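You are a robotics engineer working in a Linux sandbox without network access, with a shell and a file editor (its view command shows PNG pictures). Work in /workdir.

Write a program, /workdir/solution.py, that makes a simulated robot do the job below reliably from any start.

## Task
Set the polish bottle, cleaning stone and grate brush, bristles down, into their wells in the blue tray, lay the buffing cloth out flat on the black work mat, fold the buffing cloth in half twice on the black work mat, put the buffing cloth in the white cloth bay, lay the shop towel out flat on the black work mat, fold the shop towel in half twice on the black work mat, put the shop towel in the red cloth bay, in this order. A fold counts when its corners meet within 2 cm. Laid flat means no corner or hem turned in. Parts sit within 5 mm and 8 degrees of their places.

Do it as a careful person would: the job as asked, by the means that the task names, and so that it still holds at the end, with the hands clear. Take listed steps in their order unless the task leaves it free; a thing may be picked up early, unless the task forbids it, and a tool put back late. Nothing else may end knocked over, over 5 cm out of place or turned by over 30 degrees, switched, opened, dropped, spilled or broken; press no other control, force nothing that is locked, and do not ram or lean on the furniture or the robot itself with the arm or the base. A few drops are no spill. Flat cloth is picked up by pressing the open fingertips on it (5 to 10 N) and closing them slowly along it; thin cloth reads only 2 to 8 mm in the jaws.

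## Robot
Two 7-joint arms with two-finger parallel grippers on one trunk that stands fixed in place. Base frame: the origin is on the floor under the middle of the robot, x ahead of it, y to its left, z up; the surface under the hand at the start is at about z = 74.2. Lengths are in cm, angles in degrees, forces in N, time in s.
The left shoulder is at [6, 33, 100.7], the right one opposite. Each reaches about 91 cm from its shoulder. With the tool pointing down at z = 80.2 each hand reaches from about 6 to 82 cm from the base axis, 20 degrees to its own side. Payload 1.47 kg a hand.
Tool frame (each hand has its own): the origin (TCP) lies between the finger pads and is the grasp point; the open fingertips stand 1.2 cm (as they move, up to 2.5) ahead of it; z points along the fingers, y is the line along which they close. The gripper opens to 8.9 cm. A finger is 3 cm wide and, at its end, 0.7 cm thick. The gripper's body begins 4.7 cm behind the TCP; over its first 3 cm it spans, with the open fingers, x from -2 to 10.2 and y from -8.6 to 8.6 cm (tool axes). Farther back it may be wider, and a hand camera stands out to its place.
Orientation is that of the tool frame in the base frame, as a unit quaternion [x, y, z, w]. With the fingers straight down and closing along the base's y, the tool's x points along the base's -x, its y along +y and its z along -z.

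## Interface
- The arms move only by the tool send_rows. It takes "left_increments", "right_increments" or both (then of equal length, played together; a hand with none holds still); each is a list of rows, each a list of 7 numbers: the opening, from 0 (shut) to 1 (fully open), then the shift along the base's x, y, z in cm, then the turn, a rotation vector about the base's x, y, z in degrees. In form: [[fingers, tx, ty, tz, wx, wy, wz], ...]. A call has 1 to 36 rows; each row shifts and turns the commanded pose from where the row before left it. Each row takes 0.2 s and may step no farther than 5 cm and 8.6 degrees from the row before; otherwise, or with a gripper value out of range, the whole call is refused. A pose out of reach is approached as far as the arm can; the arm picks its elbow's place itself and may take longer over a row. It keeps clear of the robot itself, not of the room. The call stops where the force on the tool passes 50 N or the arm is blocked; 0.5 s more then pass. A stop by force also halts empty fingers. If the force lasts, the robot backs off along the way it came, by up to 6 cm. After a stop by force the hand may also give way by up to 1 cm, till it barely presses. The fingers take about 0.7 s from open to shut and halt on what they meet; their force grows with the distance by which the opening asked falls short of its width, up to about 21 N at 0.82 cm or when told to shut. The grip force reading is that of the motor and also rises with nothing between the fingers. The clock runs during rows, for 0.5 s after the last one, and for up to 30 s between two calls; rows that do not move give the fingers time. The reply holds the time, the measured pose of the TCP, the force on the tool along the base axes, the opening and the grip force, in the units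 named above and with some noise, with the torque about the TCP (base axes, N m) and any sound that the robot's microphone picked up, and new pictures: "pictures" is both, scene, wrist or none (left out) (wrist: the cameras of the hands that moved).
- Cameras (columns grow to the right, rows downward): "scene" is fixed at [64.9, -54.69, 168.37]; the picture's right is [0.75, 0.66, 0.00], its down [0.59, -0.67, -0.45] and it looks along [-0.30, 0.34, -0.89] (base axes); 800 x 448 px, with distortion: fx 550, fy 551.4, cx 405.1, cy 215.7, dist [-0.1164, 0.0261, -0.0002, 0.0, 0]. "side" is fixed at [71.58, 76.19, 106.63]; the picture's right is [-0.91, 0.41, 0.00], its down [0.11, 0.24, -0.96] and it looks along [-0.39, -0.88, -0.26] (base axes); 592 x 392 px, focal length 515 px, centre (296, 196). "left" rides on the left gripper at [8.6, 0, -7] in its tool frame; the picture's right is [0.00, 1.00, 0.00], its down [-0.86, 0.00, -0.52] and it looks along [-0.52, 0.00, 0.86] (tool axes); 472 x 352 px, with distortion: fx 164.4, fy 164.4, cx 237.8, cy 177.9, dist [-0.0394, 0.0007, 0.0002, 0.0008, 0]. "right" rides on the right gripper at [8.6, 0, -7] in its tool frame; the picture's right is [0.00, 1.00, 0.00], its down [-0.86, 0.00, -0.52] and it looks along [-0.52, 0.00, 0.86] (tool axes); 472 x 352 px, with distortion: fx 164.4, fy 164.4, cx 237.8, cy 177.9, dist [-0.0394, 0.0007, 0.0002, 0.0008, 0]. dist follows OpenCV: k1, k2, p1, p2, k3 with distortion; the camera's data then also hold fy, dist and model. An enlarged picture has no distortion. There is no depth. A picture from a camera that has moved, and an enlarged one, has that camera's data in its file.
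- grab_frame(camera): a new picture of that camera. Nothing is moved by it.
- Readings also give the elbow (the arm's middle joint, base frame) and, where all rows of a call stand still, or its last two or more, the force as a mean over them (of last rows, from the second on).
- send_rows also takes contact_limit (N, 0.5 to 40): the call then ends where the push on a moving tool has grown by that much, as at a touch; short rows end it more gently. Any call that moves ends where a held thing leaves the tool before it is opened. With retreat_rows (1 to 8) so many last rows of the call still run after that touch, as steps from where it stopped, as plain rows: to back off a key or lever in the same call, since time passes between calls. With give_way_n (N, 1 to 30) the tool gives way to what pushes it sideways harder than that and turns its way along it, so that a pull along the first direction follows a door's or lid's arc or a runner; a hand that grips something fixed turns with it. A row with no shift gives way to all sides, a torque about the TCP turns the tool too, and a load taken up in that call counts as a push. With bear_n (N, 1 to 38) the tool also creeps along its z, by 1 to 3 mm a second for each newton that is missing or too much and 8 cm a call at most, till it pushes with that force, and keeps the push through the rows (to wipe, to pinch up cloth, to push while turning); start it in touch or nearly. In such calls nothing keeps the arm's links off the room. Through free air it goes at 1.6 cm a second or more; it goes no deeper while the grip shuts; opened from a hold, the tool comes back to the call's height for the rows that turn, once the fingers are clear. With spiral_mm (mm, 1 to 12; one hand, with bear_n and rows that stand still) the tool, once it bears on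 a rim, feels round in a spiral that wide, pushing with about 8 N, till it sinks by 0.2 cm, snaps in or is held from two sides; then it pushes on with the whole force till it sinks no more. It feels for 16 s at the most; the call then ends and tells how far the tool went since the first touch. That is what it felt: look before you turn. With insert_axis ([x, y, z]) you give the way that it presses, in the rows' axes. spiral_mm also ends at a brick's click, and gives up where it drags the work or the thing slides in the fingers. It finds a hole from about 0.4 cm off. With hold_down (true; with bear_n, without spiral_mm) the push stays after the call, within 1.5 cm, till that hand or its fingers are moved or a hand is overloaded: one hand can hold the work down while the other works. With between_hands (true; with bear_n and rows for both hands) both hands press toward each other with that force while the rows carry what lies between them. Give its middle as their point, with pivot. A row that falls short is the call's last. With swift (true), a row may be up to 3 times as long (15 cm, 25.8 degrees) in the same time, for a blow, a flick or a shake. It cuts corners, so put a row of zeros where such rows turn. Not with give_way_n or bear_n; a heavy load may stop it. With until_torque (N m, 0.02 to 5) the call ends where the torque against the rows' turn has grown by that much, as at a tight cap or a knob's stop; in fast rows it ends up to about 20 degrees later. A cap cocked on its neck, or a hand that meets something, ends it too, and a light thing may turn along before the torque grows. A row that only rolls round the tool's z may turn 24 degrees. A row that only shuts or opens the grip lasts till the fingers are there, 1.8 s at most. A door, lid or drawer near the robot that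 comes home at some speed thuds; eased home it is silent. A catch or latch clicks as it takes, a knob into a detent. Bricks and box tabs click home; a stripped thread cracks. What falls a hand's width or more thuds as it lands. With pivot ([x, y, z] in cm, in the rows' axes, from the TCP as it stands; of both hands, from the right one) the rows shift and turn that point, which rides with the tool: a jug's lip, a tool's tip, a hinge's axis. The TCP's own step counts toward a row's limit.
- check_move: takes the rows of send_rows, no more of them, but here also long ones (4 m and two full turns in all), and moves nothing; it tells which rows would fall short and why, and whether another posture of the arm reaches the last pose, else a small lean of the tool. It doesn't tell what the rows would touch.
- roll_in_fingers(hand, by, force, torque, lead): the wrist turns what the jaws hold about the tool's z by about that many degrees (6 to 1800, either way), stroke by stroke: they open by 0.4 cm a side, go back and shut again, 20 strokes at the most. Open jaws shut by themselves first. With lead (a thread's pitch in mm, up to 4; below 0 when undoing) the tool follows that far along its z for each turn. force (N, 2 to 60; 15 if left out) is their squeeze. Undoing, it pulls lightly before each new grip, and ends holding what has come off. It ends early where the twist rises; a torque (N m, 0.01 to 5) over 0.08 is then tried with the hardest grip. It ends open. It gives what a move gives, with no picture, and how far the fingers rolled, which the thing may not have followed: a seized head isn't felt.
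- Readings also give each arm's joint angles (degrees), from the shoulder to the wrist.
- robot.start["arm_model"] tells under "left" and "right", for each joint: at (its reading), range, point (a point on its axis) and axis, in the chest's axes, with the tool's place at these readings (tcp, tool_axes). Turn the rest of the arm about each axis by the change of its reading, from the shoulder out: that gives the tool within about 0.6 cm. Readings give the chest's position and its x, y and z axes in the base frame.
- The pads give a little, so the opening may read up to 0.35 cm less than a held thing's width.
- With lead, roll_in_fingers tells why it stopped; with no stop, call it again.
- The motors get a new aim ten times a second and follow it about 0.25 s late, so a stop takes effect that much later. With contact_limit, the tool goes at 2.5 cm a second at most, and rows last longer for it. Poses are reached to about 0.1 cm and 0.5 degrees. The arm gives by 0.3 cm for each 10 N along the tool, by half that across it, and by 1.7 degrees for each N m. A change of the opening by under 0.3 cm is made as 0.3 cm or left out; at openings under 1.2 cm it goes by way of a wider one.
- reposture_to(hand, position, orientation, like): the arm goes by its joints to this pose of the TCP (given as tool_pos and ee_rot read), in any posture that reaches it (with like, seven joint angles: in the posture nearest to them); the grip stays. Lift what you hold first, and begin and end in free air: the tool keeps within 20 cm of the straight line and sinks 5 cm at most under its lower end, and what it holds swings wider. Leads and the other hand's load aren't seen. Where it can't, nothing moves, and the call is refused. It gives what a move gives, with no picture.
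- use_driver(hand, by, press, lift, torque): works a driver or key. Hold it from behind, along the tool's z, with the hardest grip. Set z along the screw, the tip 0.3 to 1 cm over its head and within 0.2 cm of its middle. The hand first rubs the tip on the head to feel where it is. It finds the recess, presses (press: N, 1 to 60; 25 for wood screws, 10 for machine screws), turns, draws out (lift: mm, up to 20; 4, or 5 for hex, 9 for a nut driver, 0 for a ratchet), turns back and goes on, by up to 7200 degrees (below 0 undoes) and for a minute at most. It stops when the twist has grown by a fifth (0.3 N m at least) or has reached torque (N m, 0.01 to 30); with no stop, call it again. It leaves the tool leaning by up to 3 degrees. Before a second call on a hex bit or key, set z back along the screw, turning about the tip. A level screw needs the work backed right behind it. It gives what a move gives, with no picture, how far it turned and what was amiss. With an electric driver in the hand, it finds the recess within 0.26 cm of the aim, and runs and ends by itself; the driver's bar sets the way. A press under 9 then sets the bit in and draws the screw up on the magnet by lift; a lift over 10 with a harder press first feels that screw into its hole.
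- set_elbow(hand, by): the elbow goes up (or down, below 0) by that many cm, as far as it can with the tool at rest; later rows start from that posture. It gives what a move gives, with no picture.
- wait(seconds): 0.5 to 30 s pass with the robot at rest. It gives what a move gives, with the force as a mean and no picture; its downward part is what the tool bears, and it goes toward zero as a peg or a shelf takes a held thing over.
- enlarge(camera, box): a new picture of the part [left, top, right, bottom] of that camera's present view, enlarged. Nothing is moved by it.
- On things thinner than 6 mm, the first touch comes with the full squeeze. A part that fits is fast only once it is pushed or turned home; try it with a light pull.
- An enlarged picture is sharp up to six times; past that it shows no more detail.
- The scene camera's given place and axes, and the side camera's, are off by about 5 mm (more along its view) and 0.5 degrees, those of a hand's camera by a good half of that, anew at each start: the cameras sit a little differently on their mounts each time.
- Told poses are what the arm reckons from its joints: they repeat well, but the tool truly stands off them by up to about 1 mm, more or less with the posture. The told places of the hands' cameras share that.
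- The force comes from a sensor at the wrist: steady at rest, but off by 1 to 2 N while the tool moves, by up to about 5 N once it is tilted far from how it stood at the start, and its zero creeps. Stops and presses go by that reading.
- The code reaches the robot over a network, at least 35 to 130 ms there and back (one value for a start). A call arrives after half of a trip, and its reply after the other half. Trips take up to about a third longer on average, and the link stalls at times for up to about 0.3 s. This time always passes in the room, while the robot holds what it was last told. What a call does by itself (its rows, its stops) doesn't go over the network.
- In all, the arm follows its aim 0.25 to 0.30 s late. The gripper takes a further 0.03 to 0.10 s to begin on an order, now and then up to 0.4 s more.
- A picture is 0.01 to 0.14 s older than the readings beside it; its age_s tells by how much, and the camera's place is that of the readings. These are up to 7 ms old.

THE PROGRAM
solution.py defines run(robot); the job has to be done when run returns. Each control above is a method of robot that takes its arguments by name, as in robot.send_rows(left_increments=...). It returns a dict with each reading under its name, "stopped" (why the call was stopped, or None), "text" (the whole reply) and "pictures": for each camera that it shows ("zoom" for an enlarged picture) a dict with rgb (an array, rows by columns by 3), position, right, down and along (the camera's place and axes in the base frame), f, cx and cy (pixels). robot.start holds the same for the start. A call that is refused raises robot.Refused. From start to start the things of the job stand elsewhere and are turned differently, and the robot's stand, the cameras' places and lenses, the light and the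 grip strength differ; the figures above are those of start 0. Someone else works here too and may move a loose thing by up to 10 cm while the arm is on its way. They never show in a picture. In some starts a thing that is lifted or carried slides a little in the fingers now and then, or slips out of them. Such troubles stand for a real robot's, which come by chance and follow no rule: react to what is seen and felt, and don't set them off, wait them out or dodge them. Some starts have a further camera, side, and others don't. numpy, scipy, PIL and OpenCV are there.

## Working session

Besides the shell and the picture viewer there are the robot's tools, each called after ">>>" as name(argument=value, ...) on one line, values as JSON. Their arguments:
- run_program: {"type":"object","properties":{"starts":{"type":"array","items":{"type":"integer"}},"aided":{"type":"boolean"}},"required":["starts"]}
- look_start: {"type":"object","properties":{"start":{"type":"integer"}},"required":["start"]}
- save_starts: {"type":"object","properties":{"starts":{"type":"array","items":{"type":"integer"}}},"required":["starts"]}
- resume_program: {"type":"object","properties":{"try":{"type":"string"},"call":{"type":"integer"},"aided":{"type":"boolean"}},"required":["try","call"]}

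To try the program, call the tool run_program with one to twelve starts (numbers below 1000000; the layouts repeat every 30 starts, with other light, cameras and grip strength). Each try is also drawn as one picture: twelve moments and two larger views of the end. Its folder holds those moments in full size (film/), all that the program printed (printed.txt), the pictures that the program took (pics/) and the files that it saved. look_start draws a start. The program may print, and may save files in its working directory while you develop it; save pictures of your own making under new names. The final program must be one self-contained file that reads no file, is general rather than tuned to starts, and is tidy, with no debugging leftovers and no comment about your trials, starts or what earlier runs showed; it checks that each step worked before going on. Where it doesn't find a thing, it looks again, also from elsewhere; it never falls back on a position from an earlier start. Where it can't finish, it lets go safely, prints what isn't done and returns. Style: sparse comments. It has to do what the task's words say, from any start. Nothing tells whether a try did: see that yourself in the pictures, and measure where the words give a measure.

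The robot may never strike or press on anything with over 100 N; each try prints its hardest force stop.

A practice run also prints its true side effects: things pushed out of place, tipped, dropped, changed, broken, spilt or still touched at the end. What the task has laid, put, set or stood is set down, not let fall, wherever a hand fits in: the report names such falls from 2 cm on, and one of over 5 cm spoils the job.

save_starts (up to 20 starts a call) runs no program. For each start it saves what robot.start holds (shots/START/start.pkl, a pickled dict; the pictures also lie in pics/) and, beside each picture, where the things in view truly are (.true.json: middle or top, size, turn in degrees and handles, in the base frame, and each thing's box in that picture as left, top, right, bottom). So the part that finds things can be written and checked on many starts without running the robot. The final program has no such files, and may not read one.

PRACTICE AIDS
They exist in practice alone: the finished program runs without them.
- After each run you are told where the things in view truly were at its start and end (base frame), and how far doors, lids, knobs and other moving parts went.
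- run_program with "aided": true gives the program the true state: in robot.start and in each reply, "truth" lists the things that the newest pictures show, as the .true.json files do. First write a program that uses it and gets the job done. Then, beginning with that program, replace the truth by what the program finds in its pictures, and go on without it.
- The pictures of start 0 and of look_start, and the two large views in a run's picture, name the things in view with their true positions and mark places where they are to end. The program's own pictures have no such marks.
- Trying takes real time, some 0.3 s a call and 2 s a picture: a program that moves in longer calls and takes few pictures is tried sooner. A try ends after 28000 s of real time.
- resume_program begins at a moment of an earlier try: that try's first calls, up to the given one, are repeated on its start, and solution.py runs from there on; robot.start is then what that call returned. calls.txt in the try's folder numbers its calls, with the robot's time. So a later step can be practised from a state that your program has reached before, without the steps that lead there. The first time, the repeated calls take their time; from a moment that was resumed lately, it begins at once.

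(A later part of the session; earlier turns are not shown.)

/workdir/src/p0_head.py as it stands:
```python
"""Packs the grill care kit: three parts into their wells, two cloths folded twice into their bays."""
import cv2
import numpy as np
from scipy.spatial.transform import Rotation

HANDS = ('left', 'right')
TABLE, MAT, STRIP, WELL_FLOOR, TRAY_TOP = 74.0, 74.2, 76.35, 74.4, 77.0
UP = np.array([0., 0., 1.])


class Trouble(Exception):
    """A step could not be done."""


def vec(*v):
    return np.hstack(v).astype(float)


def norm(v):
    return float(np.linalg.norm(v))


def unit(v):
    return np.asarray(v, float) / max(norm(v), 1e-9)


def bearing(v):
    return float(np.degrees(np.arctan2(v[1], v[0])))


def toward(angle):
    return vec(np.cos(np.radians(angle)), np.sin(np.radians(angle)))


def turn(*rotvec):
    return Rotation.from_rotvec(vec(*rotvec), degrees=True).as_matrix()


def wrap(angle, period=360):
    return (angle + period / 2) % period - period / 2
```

```bash
cd /workdir; cat dev/dbg.py dev/mk.sh dev/r1.py dev/pv.py dev/pk.py; sed -n 1,321p dev/lib1.py
```

```text
import pickle, time, traceback
np.set_printoptions(precision=2, suppress=True, linewidth=200)
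_print = print
LOG = open('log.txt', 'w', buffering=1)
TRUTH = {}
CALLS = [0]
def log(*a): _print(*a, file=LOG)
SAID = []
def print(*a):
    log('PRINT', *a); SAID.append(1)
    if len(SAID) < 4: _print(*[str(x)[:110] for x in a])
    if len(SAID) > MOST[0]: raise SystemExit
MOST = [6]
def short(x):
    if isinstance(x, Pose): return f'<{x.place} {bearing(x.axes[:, 0]):.0f}>'
    if isinstance(x, (list, tuple)): return '(' + ' '.join(short(v) for v in x[:5]) + ')'
    if isinstance(x, dict): return '{' + ' '.join(f'{k}:{short(v)}' for k, v in x.items()) + '}'
    if isinstance(x, float): return f'{x:.2f}'
    if isinstance(x, np.ndarray): return str(x).replace('\n', '') if x.size < 13 else f'arr{x.shape}'
    if hasattr(x, 'name'): return x.name
    if isinstance(x, (View, Model, Grid, Mount)) or hasattr(x, 'robot'): return ''
    return str(x)
class Spy:
    def __init__(s, robot): s._r = robot; s.start = robot.start; s.Refused = robot.Refused; s.last = robot.start; s.note(robot.start)
    def note(s, r):
        if 'left_tool_pos' in r: s.last = r
        for t in r.get('truth') or []: TRUTH[t['name']] = t
    def __getattr__(s, name):
        def f(**k):
            CALLS[0] += 1; r = getattr(s._r, name)(**k); s.note(r)
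            if name in ('send_rows', 'set_elbow', 'reposture_to'):
                hs = [h for h in HANDS if h + '_increments' in k or k.get('hand') == h]
                odd = [l[:200] for l in r['text'].split('\n') if any(w in l for w in ('out of reach', 'leant', 'sound', 'heard', 'spiral', 'felt'))]
                log(f'   #{CALLS[0]} t{r["time_s"]}', name[:4], {a: b for a, b in k.items() if 'incr' not in a} or '', *[f'{h[0]} {vec(r[h + "_tool_pos"])} F{r[h + "_ft_force"]} op {r[h + "_opening"]} gf {r[h + "_gripper_force"]} ey {r[h + "_elbow"][1]:.0f} j7 {r[h + "_joint angles"][6]:.0f} J{np.round(r[h + "_joint angles"][:5]).astype(int).tolist()}' for h in hs], (r['stopped'] or '')[15:75], *odd)
            elif name == 'check_move': log(f'   #{CALLS[0]} check', r['text'][:200].replace('\n', ' '))
            elif name in ('grab_frame', 'enlarge'):
                p = list(r['pictures'].values())[0]; cam = k['camera']
                pickle.dump(dict(p, truth=r.get('truth'), hand=cam, offset=BENCH[0].mounts[cam].offset if cam in HANDS else None, white=BENCH[0].mounts[cam].white if cam in HANDS else None, pose={a: b for a, b in s.last.items() if a not in ('pictures', 'truth', 'arm_model')}), open(f'v{CALLS[0]:03d}.pkl', 'wb'))
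                log(f'   #{CALLS[0]} look {cam}')
                for t in r.get('truth') or []:
                    if 'own_corners' in t and t['name'] == WATCH[0]: log('      true', np.array(t['own_corners']).round(1).tolist(), 'open', t['lies_open'], 'top', t['top_z'])
                    elif t['name'] == WATCH[0]: log('      true', t['centre'], 'yaw', t['yaw'], 'tilt', t['tilt'])
            return r
        return f
BENCH = [None]; WATCH = [None]
def traced(owner, name):
    g = getattr(owner, name) if owner else globals()[name]
    def f(*a, **k):
        if owner:
            BENCH[0] = a[0]
            for x in a[1:2]:
                if hasattr(x, 'name'): WATCH[0] = x.name
            log(name, short(a[1:]))
        out = g(*a, **k)
        if out is not None: log(' ->', name, short(out))
        return out
    setattr(owner, name, f) if owner else globals().__setitem__(name, f)
def trace(owner, *names):
    for n in names:
        if owner is None or hasattr(owner, n): traced(owner, n)
trace(Bench, 'survey', 'calibrate_right', 'candidates', 'approach', 'locate', 'insert', 'is_seated', 'back_off', 'stow', 'rearrange', 'shift', 'refit_tray', 'free_spot', 'calibrate_left')
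trace(None, 'fit')
cd /workdir; cat src/p[0-8]*.py dev/dbg.py "$@" > solution.py; python3 -m py_compile solution.py; rm -rf __pycache__
def run(robot):
    b = Bench(Spy(robot)); BENCH[0] = b
    try:
        views = b.survey(); log('tray', short(b.tray), 'mat', short(b.mat), b.mounts['right'].offset)
        for part in PARTS: b.stow(part, views)
        b.park('right'); b.calibrate_left()
        log('STATE', repr(dict(tray=(b.tray.place.tolist(), bearing(b.tray.axes[:, 0])), mat=(b.mat.place.tolist(), bearing(b.mat.axes[:, 0])), mounts={h: (m.offset.tolist(), m.white.tolist()) for h, m in b.mounts.items()})))
        b.fly({'left': (vec(b.mat.place[:2] + (0, 36), 102), 180)}); b.look('left')
        b.fly({'left': (vec(b.mat.place[:2] + (4, 36), 102), 270)}); b.look('left')
    except Exception: print(traceback.format_exc()[-100:]); log(traceback.format_exc())
exec(open('/workdir/dev/vt.py').read())
# usage: pv.py x0 x1 y0 y1 z res cols files  -> plan views with calibrated mounts; far is up, left is left
def PV(f):
    p = L(f); m = Mount()
    if p.get('offset') is not None: m.offset = np.array(p['offset']); m.white = p.get('white')
    h = p['hand']; v = View(p, m, p['pose'][h + '_opening'] if h in HANDS else None); v.T = {t['name']: t for t in p['truth'] or []}; v.raw = p; return v
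def plan_image(v, x0, x1, y0, y1, z, res, mask=False):
    g = Grid((x0, y0), (x1, y1), 1 / res); rgb, seen = v.plan(g, z)
    im = np.clip(rgb * v.mount.white, 0, 255)[..., ::-1]
    if mask: im = im * (.4 + .6 * seen[..., None])
    return np.ascontiguousarray(im.astype(np.uint8)[::-1, ::-1])
def ticks(im, x0, x1, y0, y1, res):
    px = lambda x, y: (int((y1 - y) * res) - 1, int((x1 - x) * res) - 1)
    for x in range(int(np.ceil(x0 / 5) * 5), int(x1), 5):
        for y in range(int(np.ceil(y0 / 5) * 5), int(y1), 5): cv2.circle(im, px(x, y), 1, (255, 255, 255), -1)
        cv2.putText(im, str(x), (0, px(x, 0)[1]), 0, .4, (255, 255, 0))
    for y in range(int(np.ceil(y0 / 5) * 5), int(y1), 5): cv2.putText(im, str(y), (px(0, y)[0], 12), 0, .4, (255, 255, 0))
    return px
if __name__ == '__main__':
    x0, x1, y0, y1, z, res, cols = map(float, sys.argv[1:8]); ims = []
    for f in sys.argv[8:]:
        v = PV(f); im = plan_image(v, x0, x1, y0, y1, z, res); px = ticks(im, x0, x1, y0, y1, res)
        for t in v.T.values():
            for c in t.get('own_corners', []): cv2.circle(im, px(c[0], c[1]), 3, (0, 0, 255), 1)
        cv2.putText(im, f[-22:-4], (30, im.shape[0] - 6), 0, .45, (0, 255, 255)); ims.append(im)
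    sheet(ims, int(cols))
import sys; sys.path.insert(0,'/workdir/dev')
from geo import *
# usage: pk.py cols width files...
cols, w = int(sys.argv[1]), int(sys.argv[2]); ims = []
for f in sys.argv[3:]:
    im = load(f)['rgb'][:, :, ::-1]; im = cv2.resize(im, (w, int(im.shape[0] * w / im.shape[1])), interpolation=cv2.INTER_CUBIC if w > im.shape[1] else cv2.INTER_AREA)
    cv2.putText(im, '/'.join(f.split('/')[-2:])[4:-4], (4, 14), 0, .5, (0, 255, 255), 1); ims.append(im)
h = max(i.shape[0] for i in ims); ims = [np.vstack([i, np.zeros((h - i.shape[0], w, 3), np.uint8)]) for i in ims]
ims += [np.zeros((h, w, 3), np.uint8)] * (-len(ims) % cols)
cv2.imwrite('/workdir/view/m.png', np.vstack([np.hstack(ims[i:i + cols]) for i in range(0, len(ims), cols)]))
import numpy as np, cv2, time, pickle, os
from scipy.spatial.transform import Rotation as Rot
np.set_printoptions(precision=2, suppress=True, linewidth=200)
DOWN = np.diag([-1., 1., -1.])
H = ('left', 'right')
SH = {'left': np.array([6, 33.]), 'right': np.array([6, -33.])}
def Rz(a): return Rot.from_euler('z', a, degrees=True).as_matrix()
def ori(yaw, lean=(0, 0)):
    "lean: horizontal vector, direction in which the fingers point, length in degrees"
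    return Rot.from_rotvec([lean[1], -lean[0], 0], degrees=True).as_matrix() @ Rz(yaw) @ DOWN
def heading(h, p):
    d = np.array(p[:2]) - SH[h]; return np.degrees(np.arctan2(d[1], d[0]))
def pick_yaw(h, p, yaw, period=180, near=None):
    hd = heading(h, p); lo, hi = (hd + 5, hd + 340) if h == 'left' else (hd - 340, hd - 5)
    c = [yaw + k * period for k in range(-8, 9) if lo <= yaw + k * period <= hi]
    return min(c, key=lambda a: abs(a - (near if near is not None else (lo + hi) / 2)))
class Bot:
    def __init__(s, robot):
        s.r = robot; s.last = robot.start; s.truth = {}; s.t0 = time.time()
        s.grip = {h: 1. if robot.start[h + '_opening'] > 8.5 else (0. if robot.start[h + '_opening'] < 1 else robot.start[h + '_opening'] / 8.9) for h in H}
        s.take(robot.start); s.n = 0
    def take(s, r):
        if 'left_tool_pos' in r: s.last = r
        for t in r.get('truth', []) or []: s.truth[t['name']] = t
        return r
    def pos(s, h): return np.array(s.last[h + '_tool_pos'], float)
    def R(s, h): return Rot.from_quat(s.last[h + '_ee_rot']).as_matrix()
    def lean(s, h):
        z = s.R(h)[:, 2]; n = np.hypot(z[0], z[1])
        return z[:2] / max(n, 1e-9) * np.degrees(np.arctan2(n, -z[2]))
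    def yaw(s, h):
        x = (ori(0, s.lean(h)) @ DOWN).T @ s.R(h)[:, 0]; a = np.degrees(np.arctan2(-x[1], -x[0]))
        j7 = s.last[h + '_joint angles'][6]; hd = heading(h, s.pos(h))
        guess = hd + 177 + j7 if h == 'left' else hd - 165 - j7
        return a + 360 * round((guess - a) / 360)
    def show(s, tag, hs=H):
        r = s.last
        print(tag, 't', r['time_s'], f'real {time.time()-s.t0:.0f}', 'stop', r['stopped'] and r['stopped'][28:60], *[f"| {h[0]} {s.pos(h)} yaw {s.yaw(h):.1f} F {r[h+'_ft_force']} op {r[h+'_opening']} gf {r[h+'_gripper_force']}" for h in hs])
    def rows(s, **kw):
        n = max(len(kw.get(h + '_increments', [])) for h in H)
        for i in range(0, n, 36):
            k = dict(kw)
            for h in H:
                if h + '_increments' in k:
                    k[h + '_increments'] = [[float(v) for v in row] for row in k[h + '_increments'][i:i + 36]]
                    s.grip[h] = k[h + '_increments'][-1][0]
            r = s.take(s.r.send_rows(**k))
            if r['stopped']: break
        return r
    def path(s, paths, step=4., turn=8., **kw):
        "paths: hand -> list of dict(p, yaw, lean, g, n)"
        out = {h: [] for h in paths}
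        cur = {h: dict(p=s.pos(h), yaw=s.yaw(h), lean=s.lean(h), g=s.grip[h]) for h in paths}
        for i in range(len(next(iter(paths.values())))):
            nxt = {}; n = 1
            for h, p in paths.items():
                c = cur[h]; q = dict(c); q.update({k: (np.array(v, float) if k in ('p', 'lean') else v) for k, v in p[i].items() if v is not None})
                if 'd' in q: q['p'] = q['p'] + q.pop('d')
                if 'z' in q: q['p'] = np.r_[q['p'][:2], q.pop('z')]
                n = max(n, q.pop('n', 1), int(np.ceil(np.linalg.norm(q['p'] - c['p']) / step - 1e-6)), int(np.ceil((abs(q['yaw'] - c['yaw']) + np.linalg.norm(q['lean'] - c['lean'])) / turn)))
                nxt[h] = q
            for h, q in nxt.items():
                c = cur[h]; R0 = ori(c['yaw'], c['lean'])
                for k in range(1, n + 1):
                    t = k / n; R1 = ori(c['yaw'] + t * (q['yaw'] - c['yaw']), c['lean'] + t * (q['lean'] - c['lean']))
                    out[h].append([c['g'] + t * (q['g'] - c['g']), *((q['p'] - c['p']) / n), *Rot.from_matrix(R1 @ R0.T).as_rotvec(degrees=True)]); R0 = R1
                    out[h][-1][0] = min(1, max(0, out[h][-1][0]))
            cur = nxt
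        r = s.rows(**{h + '_increments': v for h, v in out.items()}, **kw)
        if not r['stopped'] and 'bear_n' not in kw and max(np.linalg.norm(s.pos(h) - cur[h]['p']) for h in cur) > .9: print('SHORT', {h: (cur[h]['p'], s.pos(h)) for h in cur}, r['text'][:900])
        return r
    def go(s, h, *pts, **kw): return s.path({h: list(pts)}, **kw)
    def keep(s, name, p, r):
        if name: pickle.dump(dict(p, truth=r.get('truth'), pose={k: v for k, v in s.last.items() if k != 'pictures'}), open(f'{name}.pkl', 'wb'))
        return p
    def snap(s, cam, name=None):
        r = s.take(s.r.grab_frame(camera=cam)); return s.keep(name, r['pictures'][cam], r)
    def zoom(s, cam, box, name=None):
        r = s.take(s.r.enlarge(camera=cam, box=[int(v) for v in box])); return s.keep(name, r['pictures']['zoom'], r)
    def zoom_at(s, cam, X, rad, name=None):
        p = s.r.start['pictures'].get(cam) if s.r.start.get('pictures') else None
        if p is None:
            s.cams = getattr(s, 'cams', {})
            if cam not in s.cams: s.cams[cam] = s.snap(cam)
            p = s.cams[cam]
        d = np.array(X) - p['position']; z = d @ p['along']; u = p['cx'] + p['f'] * (d @ p['right']) / z; v = p['cy'] + p['f'] * (d @ p['down']) / z
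        w = p['f'] * rad / z; hh, ww = p['rgb'].shape[:2]; k = hh / ww
        return s.zoom(cam, [max(0, u - w), max(0, v - w * k), min(ww, u + w), min(hh, v + w * k)], name)
    def cloth(s, name, tag=''):
        t = s.truth[name]; print('   ', tag, name, t['centre'], 'own', t['own_corners'], 'open', t['lies_open'], 'top', t['top_z'], {k: v for k, v in t.items() if k not in ('name', 'centre', 'own_corners', 'lies_open', 'top_z', 'box', 'corners')})
D = dict
def aided_parts(b):
    T = b.truth; tr = np.array(T['care kit tray']['centre'][:2]); h = 'right'
    b.path({'left': [D(p=[35, 40, 104], yaw=90)]})
    for name, off, zg, w in (('polish bottle', (-12.95, 9.5), 81.5, 3.8), ('cleaning stone', (-4.05, 9.55), 78.4, 3.1), ('grate brush', (9.2, 9.55), 78.4, 2.9)):
      for attempt in range(4):
        b.snap('scene'); b.snap('right')
        t = T[name]; c = np.array(t['centre'][:2]); well = tr + off
        y1 = pick_yaw(h, well, 0)
        y0 = pick_yaw(h, c, t['yaw'] + 90, near=y1) if name != 'polish bottle' else y1
        g = (w + 2.4) / 8.9
        b.go(h, D(z=94), D(p=[*c, 94], yaw=y0, g=g)); b.snap('right')
        if np.linalg.norm(np.array(T[name]['centre'][:2]) - c) > .3: print('moved', T[name]); continue
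        b.go(h, D(z=zg + 3), D(z=zg, n=3)); b.show('at ' + name, [h])
        b.go(h, D(g=0, n=3), D(n=2)); b.show('shut', [h])
        r = b.go(h, D(z=zg + 6), D(p=[*well, zg + 6], yaw=y1), D(z=zg + 2.5)); b.show('over', [h])
        if r['stopped']: b.go(h, D(z=94)); b.snap('right'); print(T[name]); continue
        b.go(h, D(p=[*well, zg - .5], yaw=y1, lean=(0, 0), n=6), contact_limit=4); b.show('down', [h])
        b.go(h, D(g=(w + 1) / 8.9, n=2), D(n=2), D(z=94))
        b.snap('right'); print(T[name]); break
def tip(w): return 2.52 - 5.4 + np.sqrt(5.4 ** 2 - ((w - 1.9) / 2) ** 2)
def both(b, pts, half, cy, yaws=(270, -270), **kw):
    return b.path({h: [D(p=[q[0], cy + s * half, q[1]], yaw=y, lean=(0, 0), **(q[2] if len(q) > 2 else {})) for q in pts] for h, s, y in zip(H, (1, -1), yaws)}, **kw)
ZB = [100, 60, 372, 260]
def shut(b, h):
    for k in range(3):
        b.rows(**{h + '_increments': [[0] * 7]})
        if b.last[h + '_gripper_force'] > 12: return
        print('weak', b.last[h + '_opening'], b.last[h + '_gripper_force'])
        b.rows(**{h + '_increments': [[(b.last[h + '_opening'] + .4) / 8.9] + [0] * 6]})
def plough(b, spots, w=3.8, z=74.2, thick=.1, force=5, share=1., n=4, high=81, mid=1.55, lean0=None, zoom=False):
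    "spots: hand -> (inner pad xy, unit vector to the outer finger, yaw)"
< truncated lines 232-236 >
...in P.items()})
    for h, (c, out, yaw, lean) in P.items():
        b.go(h, D(p=[*c, z + tip(w) - .6], yaw=yaw, lean=lean, n=6), contact_limit=3)
        if zoom: b.zoom(h, ZB)
        k = -(share - .5) * np.r_[out, 0]
        b.go(h, D(n=2), D(g=mid / 8.9, d=k * (w - mid), n=n), bear_n=force)
        if zoom: b.zoom(h, ZB)
        shut(b, h); b.show('pinched', [h])
        if zoom: b.zoom(h, ZB)
SS = list(zip(H, (1, -1)))
def pinch(b, spots, w=3.5, z=74.3, force=6, share=1., n=6, high=81, mid=.7, lean0=None, tilt=0):
    "spots: hand -> (inner pad xy, unit vector to the outer finger, yaw)"
    P = {}
    for h, (inner, out, yaw) in spots.items():
        out = np.array(out, float); lean = -out * tilt + (np.array(lean0[h]) if lean0 else 0)
        P[h] = (np.array(inner) + out * w / 2, out, yaw, lean)
    b.path({h: [D(z=max(high, b.pos(h)[2])), D(p=[*c, high], yaw=yaw, g=w / 8.9, lean=lean), D(z=z + tip(w) + .8), D(z=z + tip(w) + .05, n=2)] for h, (c, out, yaw, lean) in P.items()})
    b.path({h: [D(n=3), D(g=mid / 8.9, d=-(share - .5) * np.r_[out, 0] * (w - mid), n=n)] for h, (c, out, yaw, lean) in P.items()}, bear_n=force); b.show('half', list(P))
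    b.path({h: [D(g=0)] for h in P})
    for h in P:
        if b.last[h + '_gripper_force'] < 9:
            print('weak0', b.last[h + '_opening'], b.last[h + '_gripper_force']); b.go(h, D(g=(b.last[h + '_opening'] + .4) / 8.9)); b.go(h, D(g=0))
    b.show('pinched', list(P))
def taut(b, most=2.5, back=.25):
    u = b.pos('left') - b.pos('right'); d0 = np.linalg.norm(u); u /= d0
    b.path({h: [D(d=s * u * most / 2, n=int(most / .25))] for h, s in SS}, contact_limit=2); b.show('taut')
    F = (np.array(b.last['right_ft_force']) - b.last['left_ft_force']) @ u / 2
    b.path({h: [D(d=-s * u * max(0, F - .5) * .04, n=2)] for h, s in SS}); b.show('eased')
    d = np.linalg.norm(b.pos('left') - b.pos('right')); print('span', d0, d); return d / 2
def lay_flat(b, N, mx, my):
    Y = (180, -180); w = 4.2; m = 1.1
    b.path({h: [D(z=96)] for h in H}); both(b, [(42, 96)], 13, 22, Y); b.snap('left'); b.cloth(N)
    c = np.array(b.truth[N]['own_corners'])[:, :2]; u = (c[3] - c[2]) / np.linalg.norm(c[3] - c[2]); o = np.array([u[1], -u[0]]); a = np.degrees(np.arctan2(-u[0], u[1]))
    pinch(b, {'left': (c[3] - (w + m) * u - 1.2 * o, u, 180 + a), 'right': (c[2] + (w + m) * u - 1.2 * o, -u, -180 + a)}, z=74.1, w=w, n=8)
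    if min(b.last[h + '_opening'] for h in H) < .1: return
    half = np.linalg.norm(b.pos('left') - b.pos('right')) / 2; cy = (b.pos('left') + b.pos('right'))[1] / 2
    both(b, [(45, 80)], half, cy, Y); half = taut(b)
    both(b, [(43, 86), (35, 104)], half, cy, Y); b.cloth(N)
    both(b, [(mx - 15, 103), (mx - 15, 103, D(n=3))], half, my, Y); b.snap('scene'); b.cloth(N)
    both(b, [(mx - 11.5, 99.5), (mx + 7, 81.5), (mx + 12, 78.4)], half, my, Y, step=2); b.show('laid')
    both(b, [(mx + 12.6, 76.9, D(n=4))], half - .5, my, Y, step=2)
    b.path({h: [D(n=1), D(g=(w + .3) / 8.9, d=[0, s * (.55 + (w + .1) / 2), 0], n=7)] for h, s in SS}, bear_n=3); b.show('open')
    b.path({h: [D(d=[0, 0, 3])] for h in H}); both(b, [(mx + 4, 92)], 13, my, Y); b.snap('left'); b.cloth(N)
    return True
def fold1(b, N, mx, my):
    Y = (270, -270); w = 4.6
    both(b, [(mx, 88)], 13, my, Y)
    c = np.array(b.truth[N]['own_corners'])[:, :2]; L = (c[0] + c[3]) / 2; R = (c[1] + c[2]) / 2
    pinch(b, {'left': (L + [-w / 2, -1.6], (1, 0), 270), 'right': (R + [-w / 2, 1.6], (1, 0), -270)}, share=.5, w=w, n=9)
    if min(b.last[h + '_opening'] for h in H) < .1: return
    half = np.linalg.norm(b.pos('left') - b.pos('right')) / 2; cy = (b.pos('left') + b.pos('right'))[1] / 2; x = L[0]
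    both(b, [(x, 79)], half, cy, Y); half = taut(b)
    both(b, [(x, 91), (mx - 13, 94, D(n=6)), (mx - 13, 90.3, D(n=4))], half, cy, Y, step=3); b.snap('scene'); b.cloth(N)
    pts = [(mx - 8, 88.2, 0), (mx - 4, 85, 10), (mx + 2, 80.5, 25), (mx + 6.5, 77.2, 35)]
    b.path({h: [D(p=[q[0], cy + s * half, q[1]], lean=(-q[2], 0)) for q in pts] for h, s in SS}, step=1.5); b.show('laid')
    b.path({h: [D(g=1.6 / 8.9, d=[.6, 0, .3], n=2), D(d=[3, 0, 1.5], n=3)] for h, s in SS})
    b.path({h: [D(d=[0, 0, 3])] for h in H}); both(b, [(mx + 2, 88)], 11, my, Y); b.snap('left'); b.snap('right'); b.cloth(N)
    return True
def corner_tcp(P, o, th, w):
    o = np.array(o, float); s, c = np.sin(np.radians(th)), np.cos(np.radians(th))
    return np.array(P) - tip(w) * np.r_[-o * s, -c] - 1.5 * np.r_[o * c, -s]
def pinch2(b, spots, w=4.6, force=6, n=9, mid=.7, high=83):
    "spots: hand -> (low corner xyz, outward, lean angle, yaw)"
    P = {h: (corner_tcp(p, o, th, w), -np.array(o, float) * th, y) for h, (p, o, th, y) in spots.items()}
    b.path({h: [D(z=max(high, b.pos(h)[2])), D(p=[*c[:2], high], yaw=y, g=w / 8.9, lean=l), D(p=c + [0, 0, .8]), D(p=c + [0, 0, .05], n=2)] for h, (c, l, y) in P.items()}); b.show('at', list(P))
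    b.path({h: [D(n=3), D(g=mid / 8.9, n=n)] for h in P}, bear_n=force); b.show('half', list(P))
    b.path({h: [D(g=0)] for h in P})
    for h in P:
        if b.last[h + '_gripper_force'] < 9:
            print('weak0', b.last[h + '_opening'], b.last[h + '_gripper_force']); b.go(h, D(g=(b.last[h + '_opening'] + .4) / 8.9)); b.go(h, D(g=0))
    b.show('pinched', list(P))
def fold2_lay(b, N, my, dy=1):
    P0 = {h: b.pos(h) for h in H}; L0 = {h: b.lean(h) for h in H}
    b.path({h: [D(d=[0, 0, 4])] for h in H}, step=2); b.zoom('right', ZB); b.zoom('left', ZB)
    b.path({h: [D(d=[0, 0, 10])] for h in H}, step=2); b.show('up'); b.zoom('right', ZB); b.zoom('left', ZB); b.cloth(N)
    pts = [(-8, 15, 0), (-8, 13.5, 0), (-3, 11.4, 0), (1, 8.2, 10), (7, 3.7, 20), (11.5, .6, 25)]
    b.path({h: [D(p=[P0[h][0], my + dy * q[0], P0[h][2] + q[1]], lean=L0[h] + (0, -dy * q[2])) for q in pts] for h in H}, step=1.5); b.show('laid'); b.zoom('right', ZB); b.cloth(N)
    b.path({h: [D(g=1.8 / 8.9, d=[0, dy * .6, .3], n=2), D(d=[0, dy * 3, 1.5], n=3)] for h, s in SS})
    b.path({h: [D(d=[0, 0, 3]), D(d=[s * 3, s * 10, 6])] for h, s in SS}); b.snap('left'); b.snap('right'); b.cloth(N)
def lay_flat(b, N, mx, my, rel=2.5):
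    Y = (270, -90); w = 4.4; m = 3.3
    b.path({h: [D(z=96)] for h in H}); both(b, [(42, 96)], 13, 22, Y); b.snap('left'); b.cloth(N)
    c = np.array(b.truth[N]['own_corners'])[:, :2]; u = (c[3] - c[2]) / np.linalg.norm(c[3] - c[2]); o = np.array([u[1], -u[0]]); a = np.degrees(np.arctan2(-u[0], u[1]))
    pinch(b, {'left': (c[3] - 1.7 * u - m * o, o, 270 + a), 'right': (c[2] + 1.7 * u - m * o, o, -90 + a)}, z=74.1, w=w, n=9, tilt=1.2); b.zoom('left', ZB); b.zoom('right', ZB)
    if min(b.last[h + '_opening'] for h in H) < .1: return
    half = np.linalg.norm(b.pos('left') - b.pos('right')) / 2; cy = (b.pos('left') + b.pos('right'))[1] / 2
    both(b, [(43, 80)], half, cy, Y); half = taut(b, 3)
    both(b, [(42, 86), (35, 104)], half, cy, Y)
    both(b, [(mx - 18, 104), (mx - 18, 104, D(n=3))], half, my, Y); b.cloth(N)
    both(b, [(mx - 13, 101.5), (mx + 5, 84), (mx + 11, 76.8 + rel)], half, my, Y, step=2); b.show('laid'); b.zoom('left', ZB); b.cloth(N)
    b.path({h: [D(g=4 / 8.9, d=[2, 0, 0]), D(d=[1, 0, 1], n=2)] for h in H}); b.zoom('left', ZB); b.zoom('right', ZB)
    both(b, [(mx + 4, 92)], 13, my, Y); b.snap('right'); b.cloth(N)
    return True
def press_drag(b, spots, force=3, w=0., z=74.3):
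    "spots: hand -> (xy, shift, yaw)"
    b.path({h: [D(z=max(81, b.pos(h)[2])), D(p=[*p, 81], yaw=y, g=w / 8.9, lean=(0, 0)), D(z=z + tip(max(w, 1.9)) + .8), D(z=z + tip(max(w, 1.9)) + .05, n=2)] for h, (p, d, y) in spots.items()})
    n = int(max(np.linalg.norm(d) for p, d, y in spots.values()) / .5) + 1
    b.path({h: [D(n=2), D(d=[*d, 0], n=n)] for h, (p, d, y) in spots.items()}, bear_n=force); b.show('dragged', list(spots))
    b.path({h: [D(d=[0, 0, .6], n=2), D(d=[0, 0, 4])] for h in spots})
def fold1(b, N, mx, my, xc):
    Y = (270, -90); w = 4.6
    both(b, [(mx, 86)], 13, my, Y); b.snap('right')
    c = np.array(b.truth[N]['own_corners'])[:, :2]; L = (c[0] + c[3]) / 2; R = (c[1] + c[2]) / 2
    pinch(b, {'left': (L + [-w / 2, -1.6], (1, 0), 270), 'right': (R + [-w / 2, 1.6], (1, 0), -90)}, share=.5, w=w, n=9); b.snap('left'); b.cloth(N)
    if min(b.last[h + '_opening'] for h in H) < .1: return
    half = np.linalg.norm(b.pos('left') - b.pos('right')) / 2; cy = (b.pos('left') + b.pos('right'))[1] / 2; x = L[0]
    both(b, [(x, 79)], half, cy, Y); half = taut(b)
    both(b, [(x, 91), (xc - 19.5, 94, D(n=6)), (xc - 19.5, 90.3, D(n=4))], half, cy, Y, step=3); b.snap('scene'); b.cloth(N)
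    pts = [(xc - 14.5, 88.2, 0), (xc - 10.5, 85, 10), (xc - 4.5, 80.5, 25), (xc, 77.2, 35)]
    b.path({h: [D(p=[q[0], cy + s * half, q[1]], lean=(-q[2], 0)) for q in pts] for h, s in SS}, step=1.5); b.show('laid')
    b.path({h: [D(g=1.6 / 8.9, d=[.6, 0, .3], n=2), D(d=[3, 0, 1.5], n=3)] for h, s in SS})
    b.path({h: [D(d=[0, 0, 3])] for h in H}); both(b, [(xc - 6, 92)], 12, my, Y); b.snap('right'); b.cloth(N)
    return True
def finish_grip(b, hands):
    b.path({h: [D(d=-.22 * b.R(h)[:, 2], n=2)] for h in hands}); b.path({h: [D(g=0)] for h in hands})
    for k in range(3):
        weak = [h for h in hands if b.last[h + '_gripper_force'] < 11]
        if not weak: break
        print('weak', [(b.last[h + '_opening'], b.last[h + '_gripper_force']) for h in weak])
        b.path({h: [D(g=(b.last[h + '_opening'] + .4) / 8.9)] for h in weak}); b.path({h: [D(g=0)] for h in weak})
    b.show('pinched', hands)
def pinch(b, spots, w=4.6, z=74.3, force=6.5, share=1., n=9, high=81, mid=.7, tilt=0):
    P = {}
    for h, (inner, out, yaw) in spots.items():
        out = np.array(out, float); P[h] = (np.array(inner) + out * w / 2, out, yaw, -out * tilt)
    b.path({h: [D(z=max(high, b.pos(h)[2])), D(p=[*c, high], yaw=yaw, g=w / 8.9, lean=lean), D(z=z + tip(w) + .8), D(z=z + tip(w) + .05, n=2)] for h, (c, out, yaw, lean) in P.items()})
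    b.path({h: [D(n=3), D(g=mid / 8.9, d=-(share - .5) * np.r_[out, 0] * (w - mid), n=n)] for h, (c, out, yaw, lean) in P.items()}, bear_n=force); b.show('half', list(P))
    finish_grip(b, list(P))
def pinch2(b, spots, w=4.6, force=6, n=9, mid=.7, high=83):
    P = {h: (corner_tcp(p, o, th, w), -np.array(o, float) * th, y) for h, (p, o, th, y) in spots.items()}
    b.path({h: [D(z=max(high, b.pos(h)[2])), D(p=[*c[:2], high], yaw=y, g=w / 8.9, lean=l), D(p=c + [0, 0, .8]), D(p=c + [0, 0, .05], n=2)] for h, (c, l, y) in P.items()})
    b.path({h: [D(n=3), D(g=mid / 8.9, n=n)] for h in P}, bear_n=force); b.show('half', list(P))
    finish_grip(b, list(P))
def fold2_lay(b, N, yc, dy=1):
    "yc: where the crease ends"
    P0 = {h: b.pos(h) for h in H}; L0 = {h: b.lean(h) for h in H}
    b.path({h: [D(d=[0, 0, 3])] for h in H}, step=2); taut(b, 1.5); b.zoom('right', ZB); b.zoom('left', ZB); P1 = {h: b.pos(h) for h in H}
    b.path({h: [D(z=P0[h][2] + 14.2)] for h in H}, step=2); b.show('up'); b.zoom('right', ZB); b.zoom('left', ZB); b.cloth(N)
    pts = [(-18, 15, 10), (-18, 13.4, 10), (-13.5, 11.4, 10), (-9.5, 8.2, 12), (-4, 3.7, 20), (0, .6, 28)]
    b.path({h: [D(p=[P1[h][0], yc + dy * q[0], P0[h][2] + q[1]], lean=L0[h] + (0, -dy * q[2])) for q in pts] for h in H}, step=1.5); b.show('laid'); b.zoom('right', ZB); b.cloth(N)
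    if b.pos('left')[2] > 80: print(b.last['text']); return
    b.path({h: [D(g=1.8 / 8.9, d=[0, dy * .6, .3], n=2), D(d=[0, dy * 3, 1.5], n=3)] for h, s in SS})
    b.path({h: [D(d=[0, 0, 3]), D(d=[s * 1, s * 10, 8], lean=(0, 0))] for h, s in SS}); b.snap('left'); b.snap('right'); b.cloth(N)
def tcp_for(P, lean, yaw, w, out, side=None):
    "TCP such that the tip of the finger opposite to `out` has its inner face at P; side: which edge of the finger (unit xy) or None for its middle"
    R = ori(yaw, lean); y = R[:, 1] * np.sign(R[:2, 1] @ out); q = R[:, 2] * tip(max(w, 1.9)) - y * w / 2
    if side is not None: q = q + 1.5 * R[:, 0] * np.sign(R[:2, 0] @ side)
    return np.array(P) - q
def plough2(b, spots, w=4.4, drop=.3, force=6, n=9, mid=.8, high=83, z=74.2, each=False):
    "spots: hand -> (inner pad xy, out, side, side lean, yaw)"
    def pose(h, w):
        p, out, side, th, yaw = spots[h]; out = np.array(out, float); side = np.array(side, float)
        lean = -out * min(np.degrees(drop / (w + .7)), 9) - side * th
        return tcp_for([*p, z + drop], lean, yaw, w, out, side if th else None), lean, yaw
    P = {h: pose(h, w) for h in spots}
    b.path({h: [D(z=max(high, b.pos(h)[2])), D(p=[*c[:2], high], yaw=y, g=w / 8.9, lean=l), D(p=c + [0, 0, .8]), D(p=c + [0, 0, .05], n=2)] for h, (c, l, y) in P.items()}); b.show('at', list(P))
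    ws = np.linspace(w, mid, n + 1); rows = {}
    for h in spots:
        Q = [pose(h, v) for v in ws]
        rows[h] = [D(n=3)] + [D(d=[*(Q[i + 1][0] - Q[i][0])[:2], 0], lean=Q[i + 1][1], g=ws[i + 1] / 8.9) for i in range(n)]
    if each:
        for i in range(0, n + 1, 3):
            b.path({h: v[i:i + 3] for h, v in rows.items()}, bear_n=force)
            for h in spots: b.zoom(h, ZB)
    else: b.path(rows, bear_n=force)
    b.show('half', list(P))
    finish_grip(b, list(P))
def plough2(b, spots, w=4.4, drop=.16, force=6, n=9, mid=.7, high=83, z=74.1, each=False, most=3.5):
    "spots: hand -> (inner pad xy, out, side, side lean, yaw)"
    def pose(h, w):
        p, out, side, th, yaw = spots[h]; out = np.array(out, float); side = np.array(side, float)
        dr = drop[h] if isinstance(drop, dict) else drop
        lean = -out * min(np.degrees(dr / (w + .7)), most) - side * th
        return tcp_for([*p, z + dr], lean, yaw, w, out, side if th else None), lean, yaw
    def tell(tag):
        b.show(tag, list(spots))
        for h in spots:
            out = np.array(spots[h][1], float); T = np.array(b.last[h + '_wrist_torque']) - T0[h]; F = np.array(b.last[h + '_ft_force']) - F0[h]
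            T = T - np.cross(b.R(h)[:, 2] * .025, F)
            print('     tilt', round(-b.lean(h) @ out, 2), 'cop toward outer', round(100 * (T[0] * out[1] - T[1] * out[0]) / max(F[2], 1), 2), 'F', F)
    P = {h: pose(h, w) for h in spots}
    b.path({h: [D(z=max(high, b.pos(h)[2])), D(p=[*c[:2], high], yaw=y, g=w / 8.9, lean=l), D(p=c + [0, 0, .8])] for h, (c, l, y) in P.items()})
    b.path({h: [D(p=c + [0, 0, .25], yaw=y, lean=l, n=2), D(n=2)] for h, (c, l, y) in P.items()})
    T0 = {h: np.array(b.last[h + '_wrist_torque']) for h in spots}; F0 = {h: np.array(b.last[h + '_ft_force']) for h in spots}; tell('at')
    ws = np.linspace(w, mid, n + 1); rows = {}
    for h in spots:
        Q = [pose(h, v) for v in ws]
        rows[h] = [D(n=3)] + [D(d=[*(Q[i + 1][0] - Q[i][0])[:2], 0], lean=Q[i + 1][1], g=ws[i + 1] / 8.9) for i in range(n)]
    if each:
        for i, j in ((0, 1), (1, 4), (4, 7), (7, 20)):
            b.path({h: v[i:j] + [D(n=2)] for h, v in rows.items()}, bear_n=force); tell('step')
            for h in spots: b.zoom(h, ZB)
    else: b.path(rows, bear_n=force)
    tell('half')
    finish_grip(b, list(P))
```

```bash
cd /workdir; for f in e22 e24 e25 e27 e28; do echo "## $f"; cat dev/$f.py; done; cat dev/vt.py; ls runs | tail -12; ls runs/054_start3 | head -40; grep -h STATE runs/054_start3/log.txt
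```

```text
## e22
def run(robot):
    b = Bot(robot); N = 'buffing cloth'; b.snap('right'); b.cloth(N)
    c = np.array(b.truth[N]['own_corners'])[:, :2]; yl = (c[0, 1] + c[3, 1]) / 2; yr = (c[1, 1] + c[2, 1]) / 2
    b.path({'left': [D(p=[53, -16, 85], yaw=180, lean=(0, 0))], 'right': [D(p=[35, -18, 85], yaw=0, lean=(0, 0))]}); b.show('turned')
    plough2(b, {'right': ([36.3, yr + 3.3], (0, -1), (-1, 0), 0, 0)}, w=4.6, drop=.165)
    b.go('right', D(d=[-.6, 0, .5], lean=(14, 0), n=3)); b.zoom('right', ZB); b.zoom('left', ZB); b.cloth(N)
    plough2(b, {'left': ([47.7, yr + 3.3], (0, -1), (1, 0), 0, 180)}, w=4.6, drop=.165, high=80)
    b.zoom('right', ZB); b.zoom('left', ZB); b.cloth(N)
    if min(b.last[h + '_opening'] for h in H) < .1: return
    S = {'left': 0, 'right': 12}
    b.path({h: [D(p=[b.pos(h)[0], yr + 4.3, 80], lean=(S[h], 0))] for h in H}, step=2); b.zoom('right', ZB); b.zoom('left', ZB); b.cloth(N)
    X = {h: b.pos(h)[0] for h in H}; ym = (yl + yr) / 2
    b.path({h: [D(p=[X[h], y, z], lean=(S[h], -l)) for y, z, l in ((yr + 7, 83.5, 0), (ym - 2, 86.5, 0), (ym + 4, 85, 10), (yl - 5, 80, 25))] for h in H}, step=2); b.show('over'); b.zoom('right', ZB); b.zoom('left', ZB); b.cloth(N)
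    b.path({h: [D(p=[X[h], yl - 1.8, 77.5], lean=(S[h], -30))] for h in H}, step=1); b.show('down'); b.zoom('right', ZB); b.zoom('left', ZB); b.cloth(N)
    b.path({h: [D(g=2 / 8.9, d=[0, .5, .3], n=2), D(n=2)] for h in H}); b.zoom('right', ZB); b.zoom('left', ZB); b.cloth(N)
    b.path({h: [D(d=[0, 2, 1.5], n=3), D(d=[0, 0, 3]), D(d=[0, -6, 2], lean=(S[h], 0))] for h in H}); b.zoom('right', ZB); b.zoom('left', ZB); b.cloth(N)
## e24
def run(robot):
    b = Bot(robot); N = 'buffing cloth'; h = 'right'; yc = -9.7; xg = 41.0; m = 3.6
    press_drag(b, {h: ([36.2, 1.6], (0, .8), 0)}, force=3, z=74.6)
    b.go(h, D(p=[38, -2, 84])); b.zoom(h, ZB); b.cloth(N)
    b.go(h, D(p=[xg, -9, 84], yaw=0)); b.snap(h); b.cloth(N)
    plough2(b, {h: ([xg, yc + m], (0, -1), (1, 0), 0, 0)}, w=m + 1.2, drop=.25, most=4.5)
    b.zoom(h, ZB); b.cloth(N)
    if b.last[h + '_opening'] < .1: return
    b.go(h, D(d=[0, 1.5, 4.5]), D(d=[0, 3.5, 4]), D(d=[0, 4, 2.5]), D(d=[0, 1, 4]), step=2); b.zoom(h, ZB); b.cloth(N)
    bx, by = 36.6, -45.3; by += xg - 42
    b.go(h, D(z=102), D(p=[bx + 4, by + 10, 102], yaw=-180), D(p=[bx - 8, by, 99], yaw=-270), D(p=[bx - 12, by, 92], lean=(-30, 0)), D(n=3)); b.zoom(h, ZB); b.cloth(N)
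    for x, z in ((-9.5, 88.5), (-3.5, 86), (1, 82.5), (5.2, 77.8)):
        b.go(h, D(p=[bx + x, by, z], lean=(-30, 0)), step=1.5); b.zoom(h, ZB); b.cloth(N)
    b.go(h, D(g=2.4 / 8.9, d=[.8, 0, .3], n=2), D(d=[1, 0, 2], n=3), D(d=[0, 0, 3]), D(p=[bx, by - 2, 88], lean=(0, 0), g=1)); b.snap(h); b.cloth(N)
## e25
def run(robot):
    b = Bot(robot); N = 'buffing cloth'; yl, yr = 3.95, -23.75
    S = {'left': -8, 'right': 15}; X = {'left': 47.9, 'right': 35.55}; ym = (yl + yr) / 2; tl = 12
    b.path({h: [D(p=[X[h], y, z], lean=(S[h], -l)) for y, z, l in ((yr + 7, 83.5, 0), (ym - 2, 86.5, 0), (ym + 4, 85, 5), (yl - 6, 80.5, tl))] for h in H}, step=2); b.show('over'); b.cloth(N)
    b.path({h: [D(p=[X[h], yl - 3.1 + 2.5 * np.sin(np.radians(tl)), 78.3], lean=(S[h], -tl))] for h in H}, step=1); b.show('down'); b.zoom('right', ZB); b.zoom('left', ZB); b.cloth(N)
    b.path({h: [D(g=2.4 / 8.9, d=[0, .8, 0], n=2), D(n=1)] for h in H}); b.zoom('right', ZB); b.zoom('left', ZB); b.cloth(N)
    b.path({h: [D(d=[0, 3, .3], n=3), D(d=[0, 0, 3]), D(d=[0, -6, 2], lean=(S[h], 0))] for h in H}); b.zoom('right', ZB); b.zoom('left', ZB); b.cloth(N)
    h = 'right'
    b.path({'left': [D(p=[42, 30, 95], lean=(0, 0))], 'right': [D(p=[38, -4, 88], lean=(0, 0))]})
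    b.go(h, D(p=[41.8, 2, 84], yaw=0)); b.snap(h); b.cloth(N)
    plough2(b, {h: ([41.8, yl - 3.7], (0, 1), (1, 0), 0, 0)}, w=5.2, drop=.25, most=4.5)
    b.zoom(h, ZB); b.cloth(N)
    if b.last[h + '_opening'] < .1: return
    b.go(h, D(d=[0, -2, 5]), D(d=[0, -4, 9]), step=2); b.zoom(h, ZB); b.cloth(N)
    bx, by = 36.6, -45.3
    b.go(h, D(z=102), D(p=[bx + 4, by + 10, 102], yaw=-140), D(p=[bx, by + 6.5, 99], yaw=-180), D(p=[bx, by + 6.2, 89], lean=(0, 15)), D(n=3)); b.zoom(h, ZB); b.cloth(N)
    b.go(h, D(p=[bx, by + 4, 86], lean=(0, 20)), D(p=[bx, by + 0, 81.5]), step=1.5); b.zoom(h, ZB); b.cloth(N)
    b.go(h, D(p=[bx, by - 4.6, 78.3]), step=1.5); b.zoom(h, ZB); b.cloth(N)
    b.go(h, D(g=2.4 / 8.9, d=[0, -.8, .3], n=2), D(d=[0, -1, 2], n=3), D(d=[0, 0, 3]), D(p=[bx, by - 2, 88], lean=(0, 0), g=1)); b.snap(h); b.cloth(N)
## e27
def run(robot):
    b = Bot(robot); N = 'shop towel'; mx, my = 45.6, -11.1; Y = (270, -90)
    both(b, [(48, 92)], 13, 22, Y); b.snap('left'); b.cloth(N)
    c = np.array(b.truth[N]['own_corners'])[:, :2]; u = (c[0] - c[1]) / np.linalg.norm(c[0] - c[1]); o = -np.array([u[1], -u[0]]); a = np.degrees(np.arctan2(-u[0], u[1]))
    plough2(b, {'left': (c[0] - 1.7 * u - 4.0 * o, o, (1, 0), 0, 270 + a)}, z=74.0, w=5.6, drop=.11, most=2.5); b.zoom('left', ZB)
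    plough2(b, {'right': (c[1] + 1.7 * u - 3.3 * o, o, (1, 0), 0, -90 + a)}, z=74.0, w=4.6, drop=.11, most=2.5); b.zoom('right', ZB); b.cloth(N)
    if min(b.last[h + '_opening'] for h in H) < .1: return
    half = np.linalg.norm(b.pos('left') - b.pos('right')) / 2; cy = (b.pos('left') + b.pos('right'))[1] / 2
    both(b, [(53, 80)], half, cy, Y); half = taut(b, 3); b.zoom('left', ZB); b.zoom('right', ZB)
    def fly(pts, cy, **k): return b.path({h: [D(p=[x, cy + s * half, z], lean=(l, 0), yaw=y) for x, z, l in pts] for (h, s), y in zip(SS, Y)}, **k)
    fly([(54, 90, 10), (54, 104, 20)], cy - 3); b.snap('scene'); b.cloth(N)
    fly([(mx + 17, 104, 25)], my); b.rows(left_increments=[[0] * 7] * 4); b.snap('scene'); b.cloth(N)
    fly([(mx + 12, 101.5, 20), (mx - 6, 84, 8), (mx - 11.5, 79.3, 0)], my, step=2); b.show('laid'); b.zoom('left', ZB); b.cloth(N)
    b.path({h: [D(g=4 / 8.9, d=[-2, 0, 0]), D(d=[-1, 0, 1], n=2)] for h in H}); b.zoom('left', ZB); b.zoom('right', ZB)
    both(b, [(mx - 10, 92), (mx - 2, 94)], 13, my, Y); b.snap('right'); b.snap('left'); b.cloth(N)
## e28
def run(robot):
    b = Bot(robot); N = 'shop towel'; mx, my = 45.6, -11.1; Y = (270, -90)
    for k in range(3):
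        b.snap('left'); b.cloth(N)
        c = np.array(b.truth[N]['own_corners'])[:, :2]
        dl, dr = ((3.5, -.8), (0.5, -1.2)) if k == 0 else ((3, 0), (3, 0))
        press_drag(b, {'left': (c[3] + [-1.6, -2], dl, 270), 'right': (c[2] + [-1.6, 2], dr, -90)})
        both(b, [(mx - 8, 86)], 13, my - 4, Y); b.zoom('left', [50, 30, 400, 290]); b.zoom('right', [50, 30, 400, 290])
    b.snap('left'); b.cloth(N)
import sys, glob, pickle, time
exec(open('/workdir/src/p0_head.py').read() + open('/workdir/src/p1_vision.py').read() + open('/workdir/src/p2_things.py').read())
np.set_printoptions(precision=2, suppress=True, linewidth=200)
def L(f): return pickle.load(open(f, 'rb'))
def V(f, mount, h='right'):
    p = L(f); v = View(p, mount, p['pose'][h + '_opening']); v.T = {t['name']: t for t in p['truth'] or []}; v.raw = p; return v
def draw(v, model, pose, k=2, crop=None):
    im = cv2.resize(v.raw['rgb'][:, :, ::-1], None, fx=k, fy=k, interpolation=cv2.INTER_CUBIC)
    P = model.outline(v, pose)[0]; uv = (v.project(pose.apply(P))[0] + .5) * k
    for p in uv: cv2.circle(im, (int(p[0]), int(p[1])), 1, (0, 255, 0), -1)
    if crop:
        c = (v.project(pose.place)[0] * k).astype(int); im = cv2.getRectSubPix(im, (crop, crop), (float(c[0]), float(c[1])))
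    return im
def sheet(ims, cols):
    ims = ims + [ims[0] * 0] * (-len(ims) % cols)
    cv2.imwrite('/workdir/view/m.png', np.vstack([np.hstack(ims[i:i + cols]) for i in range(0, len(ims), cols)]))
RUNS = sorted(glob.glob('/workdir/runs/048_*'))
def calibrated(r):
    m = Mount(); sv = V(r + '/sv0.pkl', m); vs = [V(r + f'/tr{k}.pkl', m) for k in range(3)] + [sv]
    tr = vec(vs[0].T['care kit tray']['centre'][:2], STRIP)
    p, q = fit(vs, WELLS, Pose(tr, np.eye(3)), reaches=(.7, .5, .3, .2, .15), mount=m); return m, p, q, tr
def true_pose(part, t): return Pose(t['centre'], turn(0, 0, t['yaw'] + 90))
052_start14
052_start3
052_start35
052_start6
053_start0
053_start3
054_start0
054_start14
054_start18
054_start3
054_start6
054_start9
calls.txt
film
film.png
log.txt
pics
printed.txt
solution.py
v003.pkl
v005.pkl
v007.pkl
v009.pkl
v011.pkl
v013.pkl
v024.pkl
v026.pkl
v029.pkl
v031.pkl
v042.pkl
v044.pkl
v046.pkl
v048.pkl
v059.pkl
v061.pkl
v064.pkl
v066.pkl
v068.pkl
v070.pkl
STATE {'tray': ([55.58304892257238, -32.07296274450324, 76.34999105970756], -0.29331731024004903), 'mat': ([55.67830951518225, -1.0390597708616136, 74.19998058284757], -0.4115953551534055), 'mounts': {'left': ([-0.13490281021790754, -0.2649974599741157, 0.5759760807144357, 0.37112316652674643, 0.3374717195358273, -0.6827355663250969], [1.1144018173217773, 1.0, 0.9532183408737183]), 'right': ([0.29941522176762986, -0.12193109196997273, -1.0273940696131614, -0.14677974768785254, 0.05271421714853238, -0.2556843586946455], [1.0848215818405151, 1.0, 0.9696131348609924])}}
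```

```bash
cd /workdir; python3 dev/pv.py 25 90 -10 70 74.2 7 3 runs/054_start3/v068.pkl runs/054_start3/v070.pkl runs/054_start9/v067.pkl runs/054_start9/v069.pkl runs/054_start14/v068.pkl runs/054_start18/v073.pkl; for s in 3 6 9 14 18 0; do grep -h STATE runs/054_start$s/log.txt | cut -c1-200; done
```

```text
STATE {'tray': ([55.58304892257238, -32.07296274450324, 76.34999105970756], -0.29331731024004903), 'mat': ([55.67830951518225, -1.0390597708616136, 74.19998058284757], -0.4115953551534055), 'mounts': 
STATE {'tray': ([40.62466329285716, -42.069154779518925, 76.349998322914], -0.04823612314166295), 'mat': ([40.627495719958866, -11.09653136227559, 74.20000516653191], -0.009829107385491143), 'mounts':
STATE {'tray': ([45.51996324029406, -27.055049149765036, 76.35000437465234], 0.033454965622036995), 'mat': ([45.46697554135726, 3.9018775938637438, 74.20001284340435], 0.015806978618695008), 'mounts':
STATE {'tray': ([50.637472870663665, -37.18375139598826, 76.34999794125996], -0.04590975557924216), 'mat': ([50.71552962270322, -6.199042596848188, 74.2000113284788], -0.06576902684844083), 'mounts': 
STATE {'tray': ([50.537350298611976, -32.122178842526075, 76.3499950539491], -0.21481172272430396), 'mat': ([50.62880416243655, -1.1626081977009752, 74.19998723379042], -0.16403426197158974), 'mounts'
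STATE {'tray': ([40.5981929869486, -42.14416655077454, 76.34999100101138], 0.2202778212986094), 'mat': ([40.608149491477995, -11.254909731495284, 74.19999490031624], 0.1778121974736111), 'mounts': {'l
```

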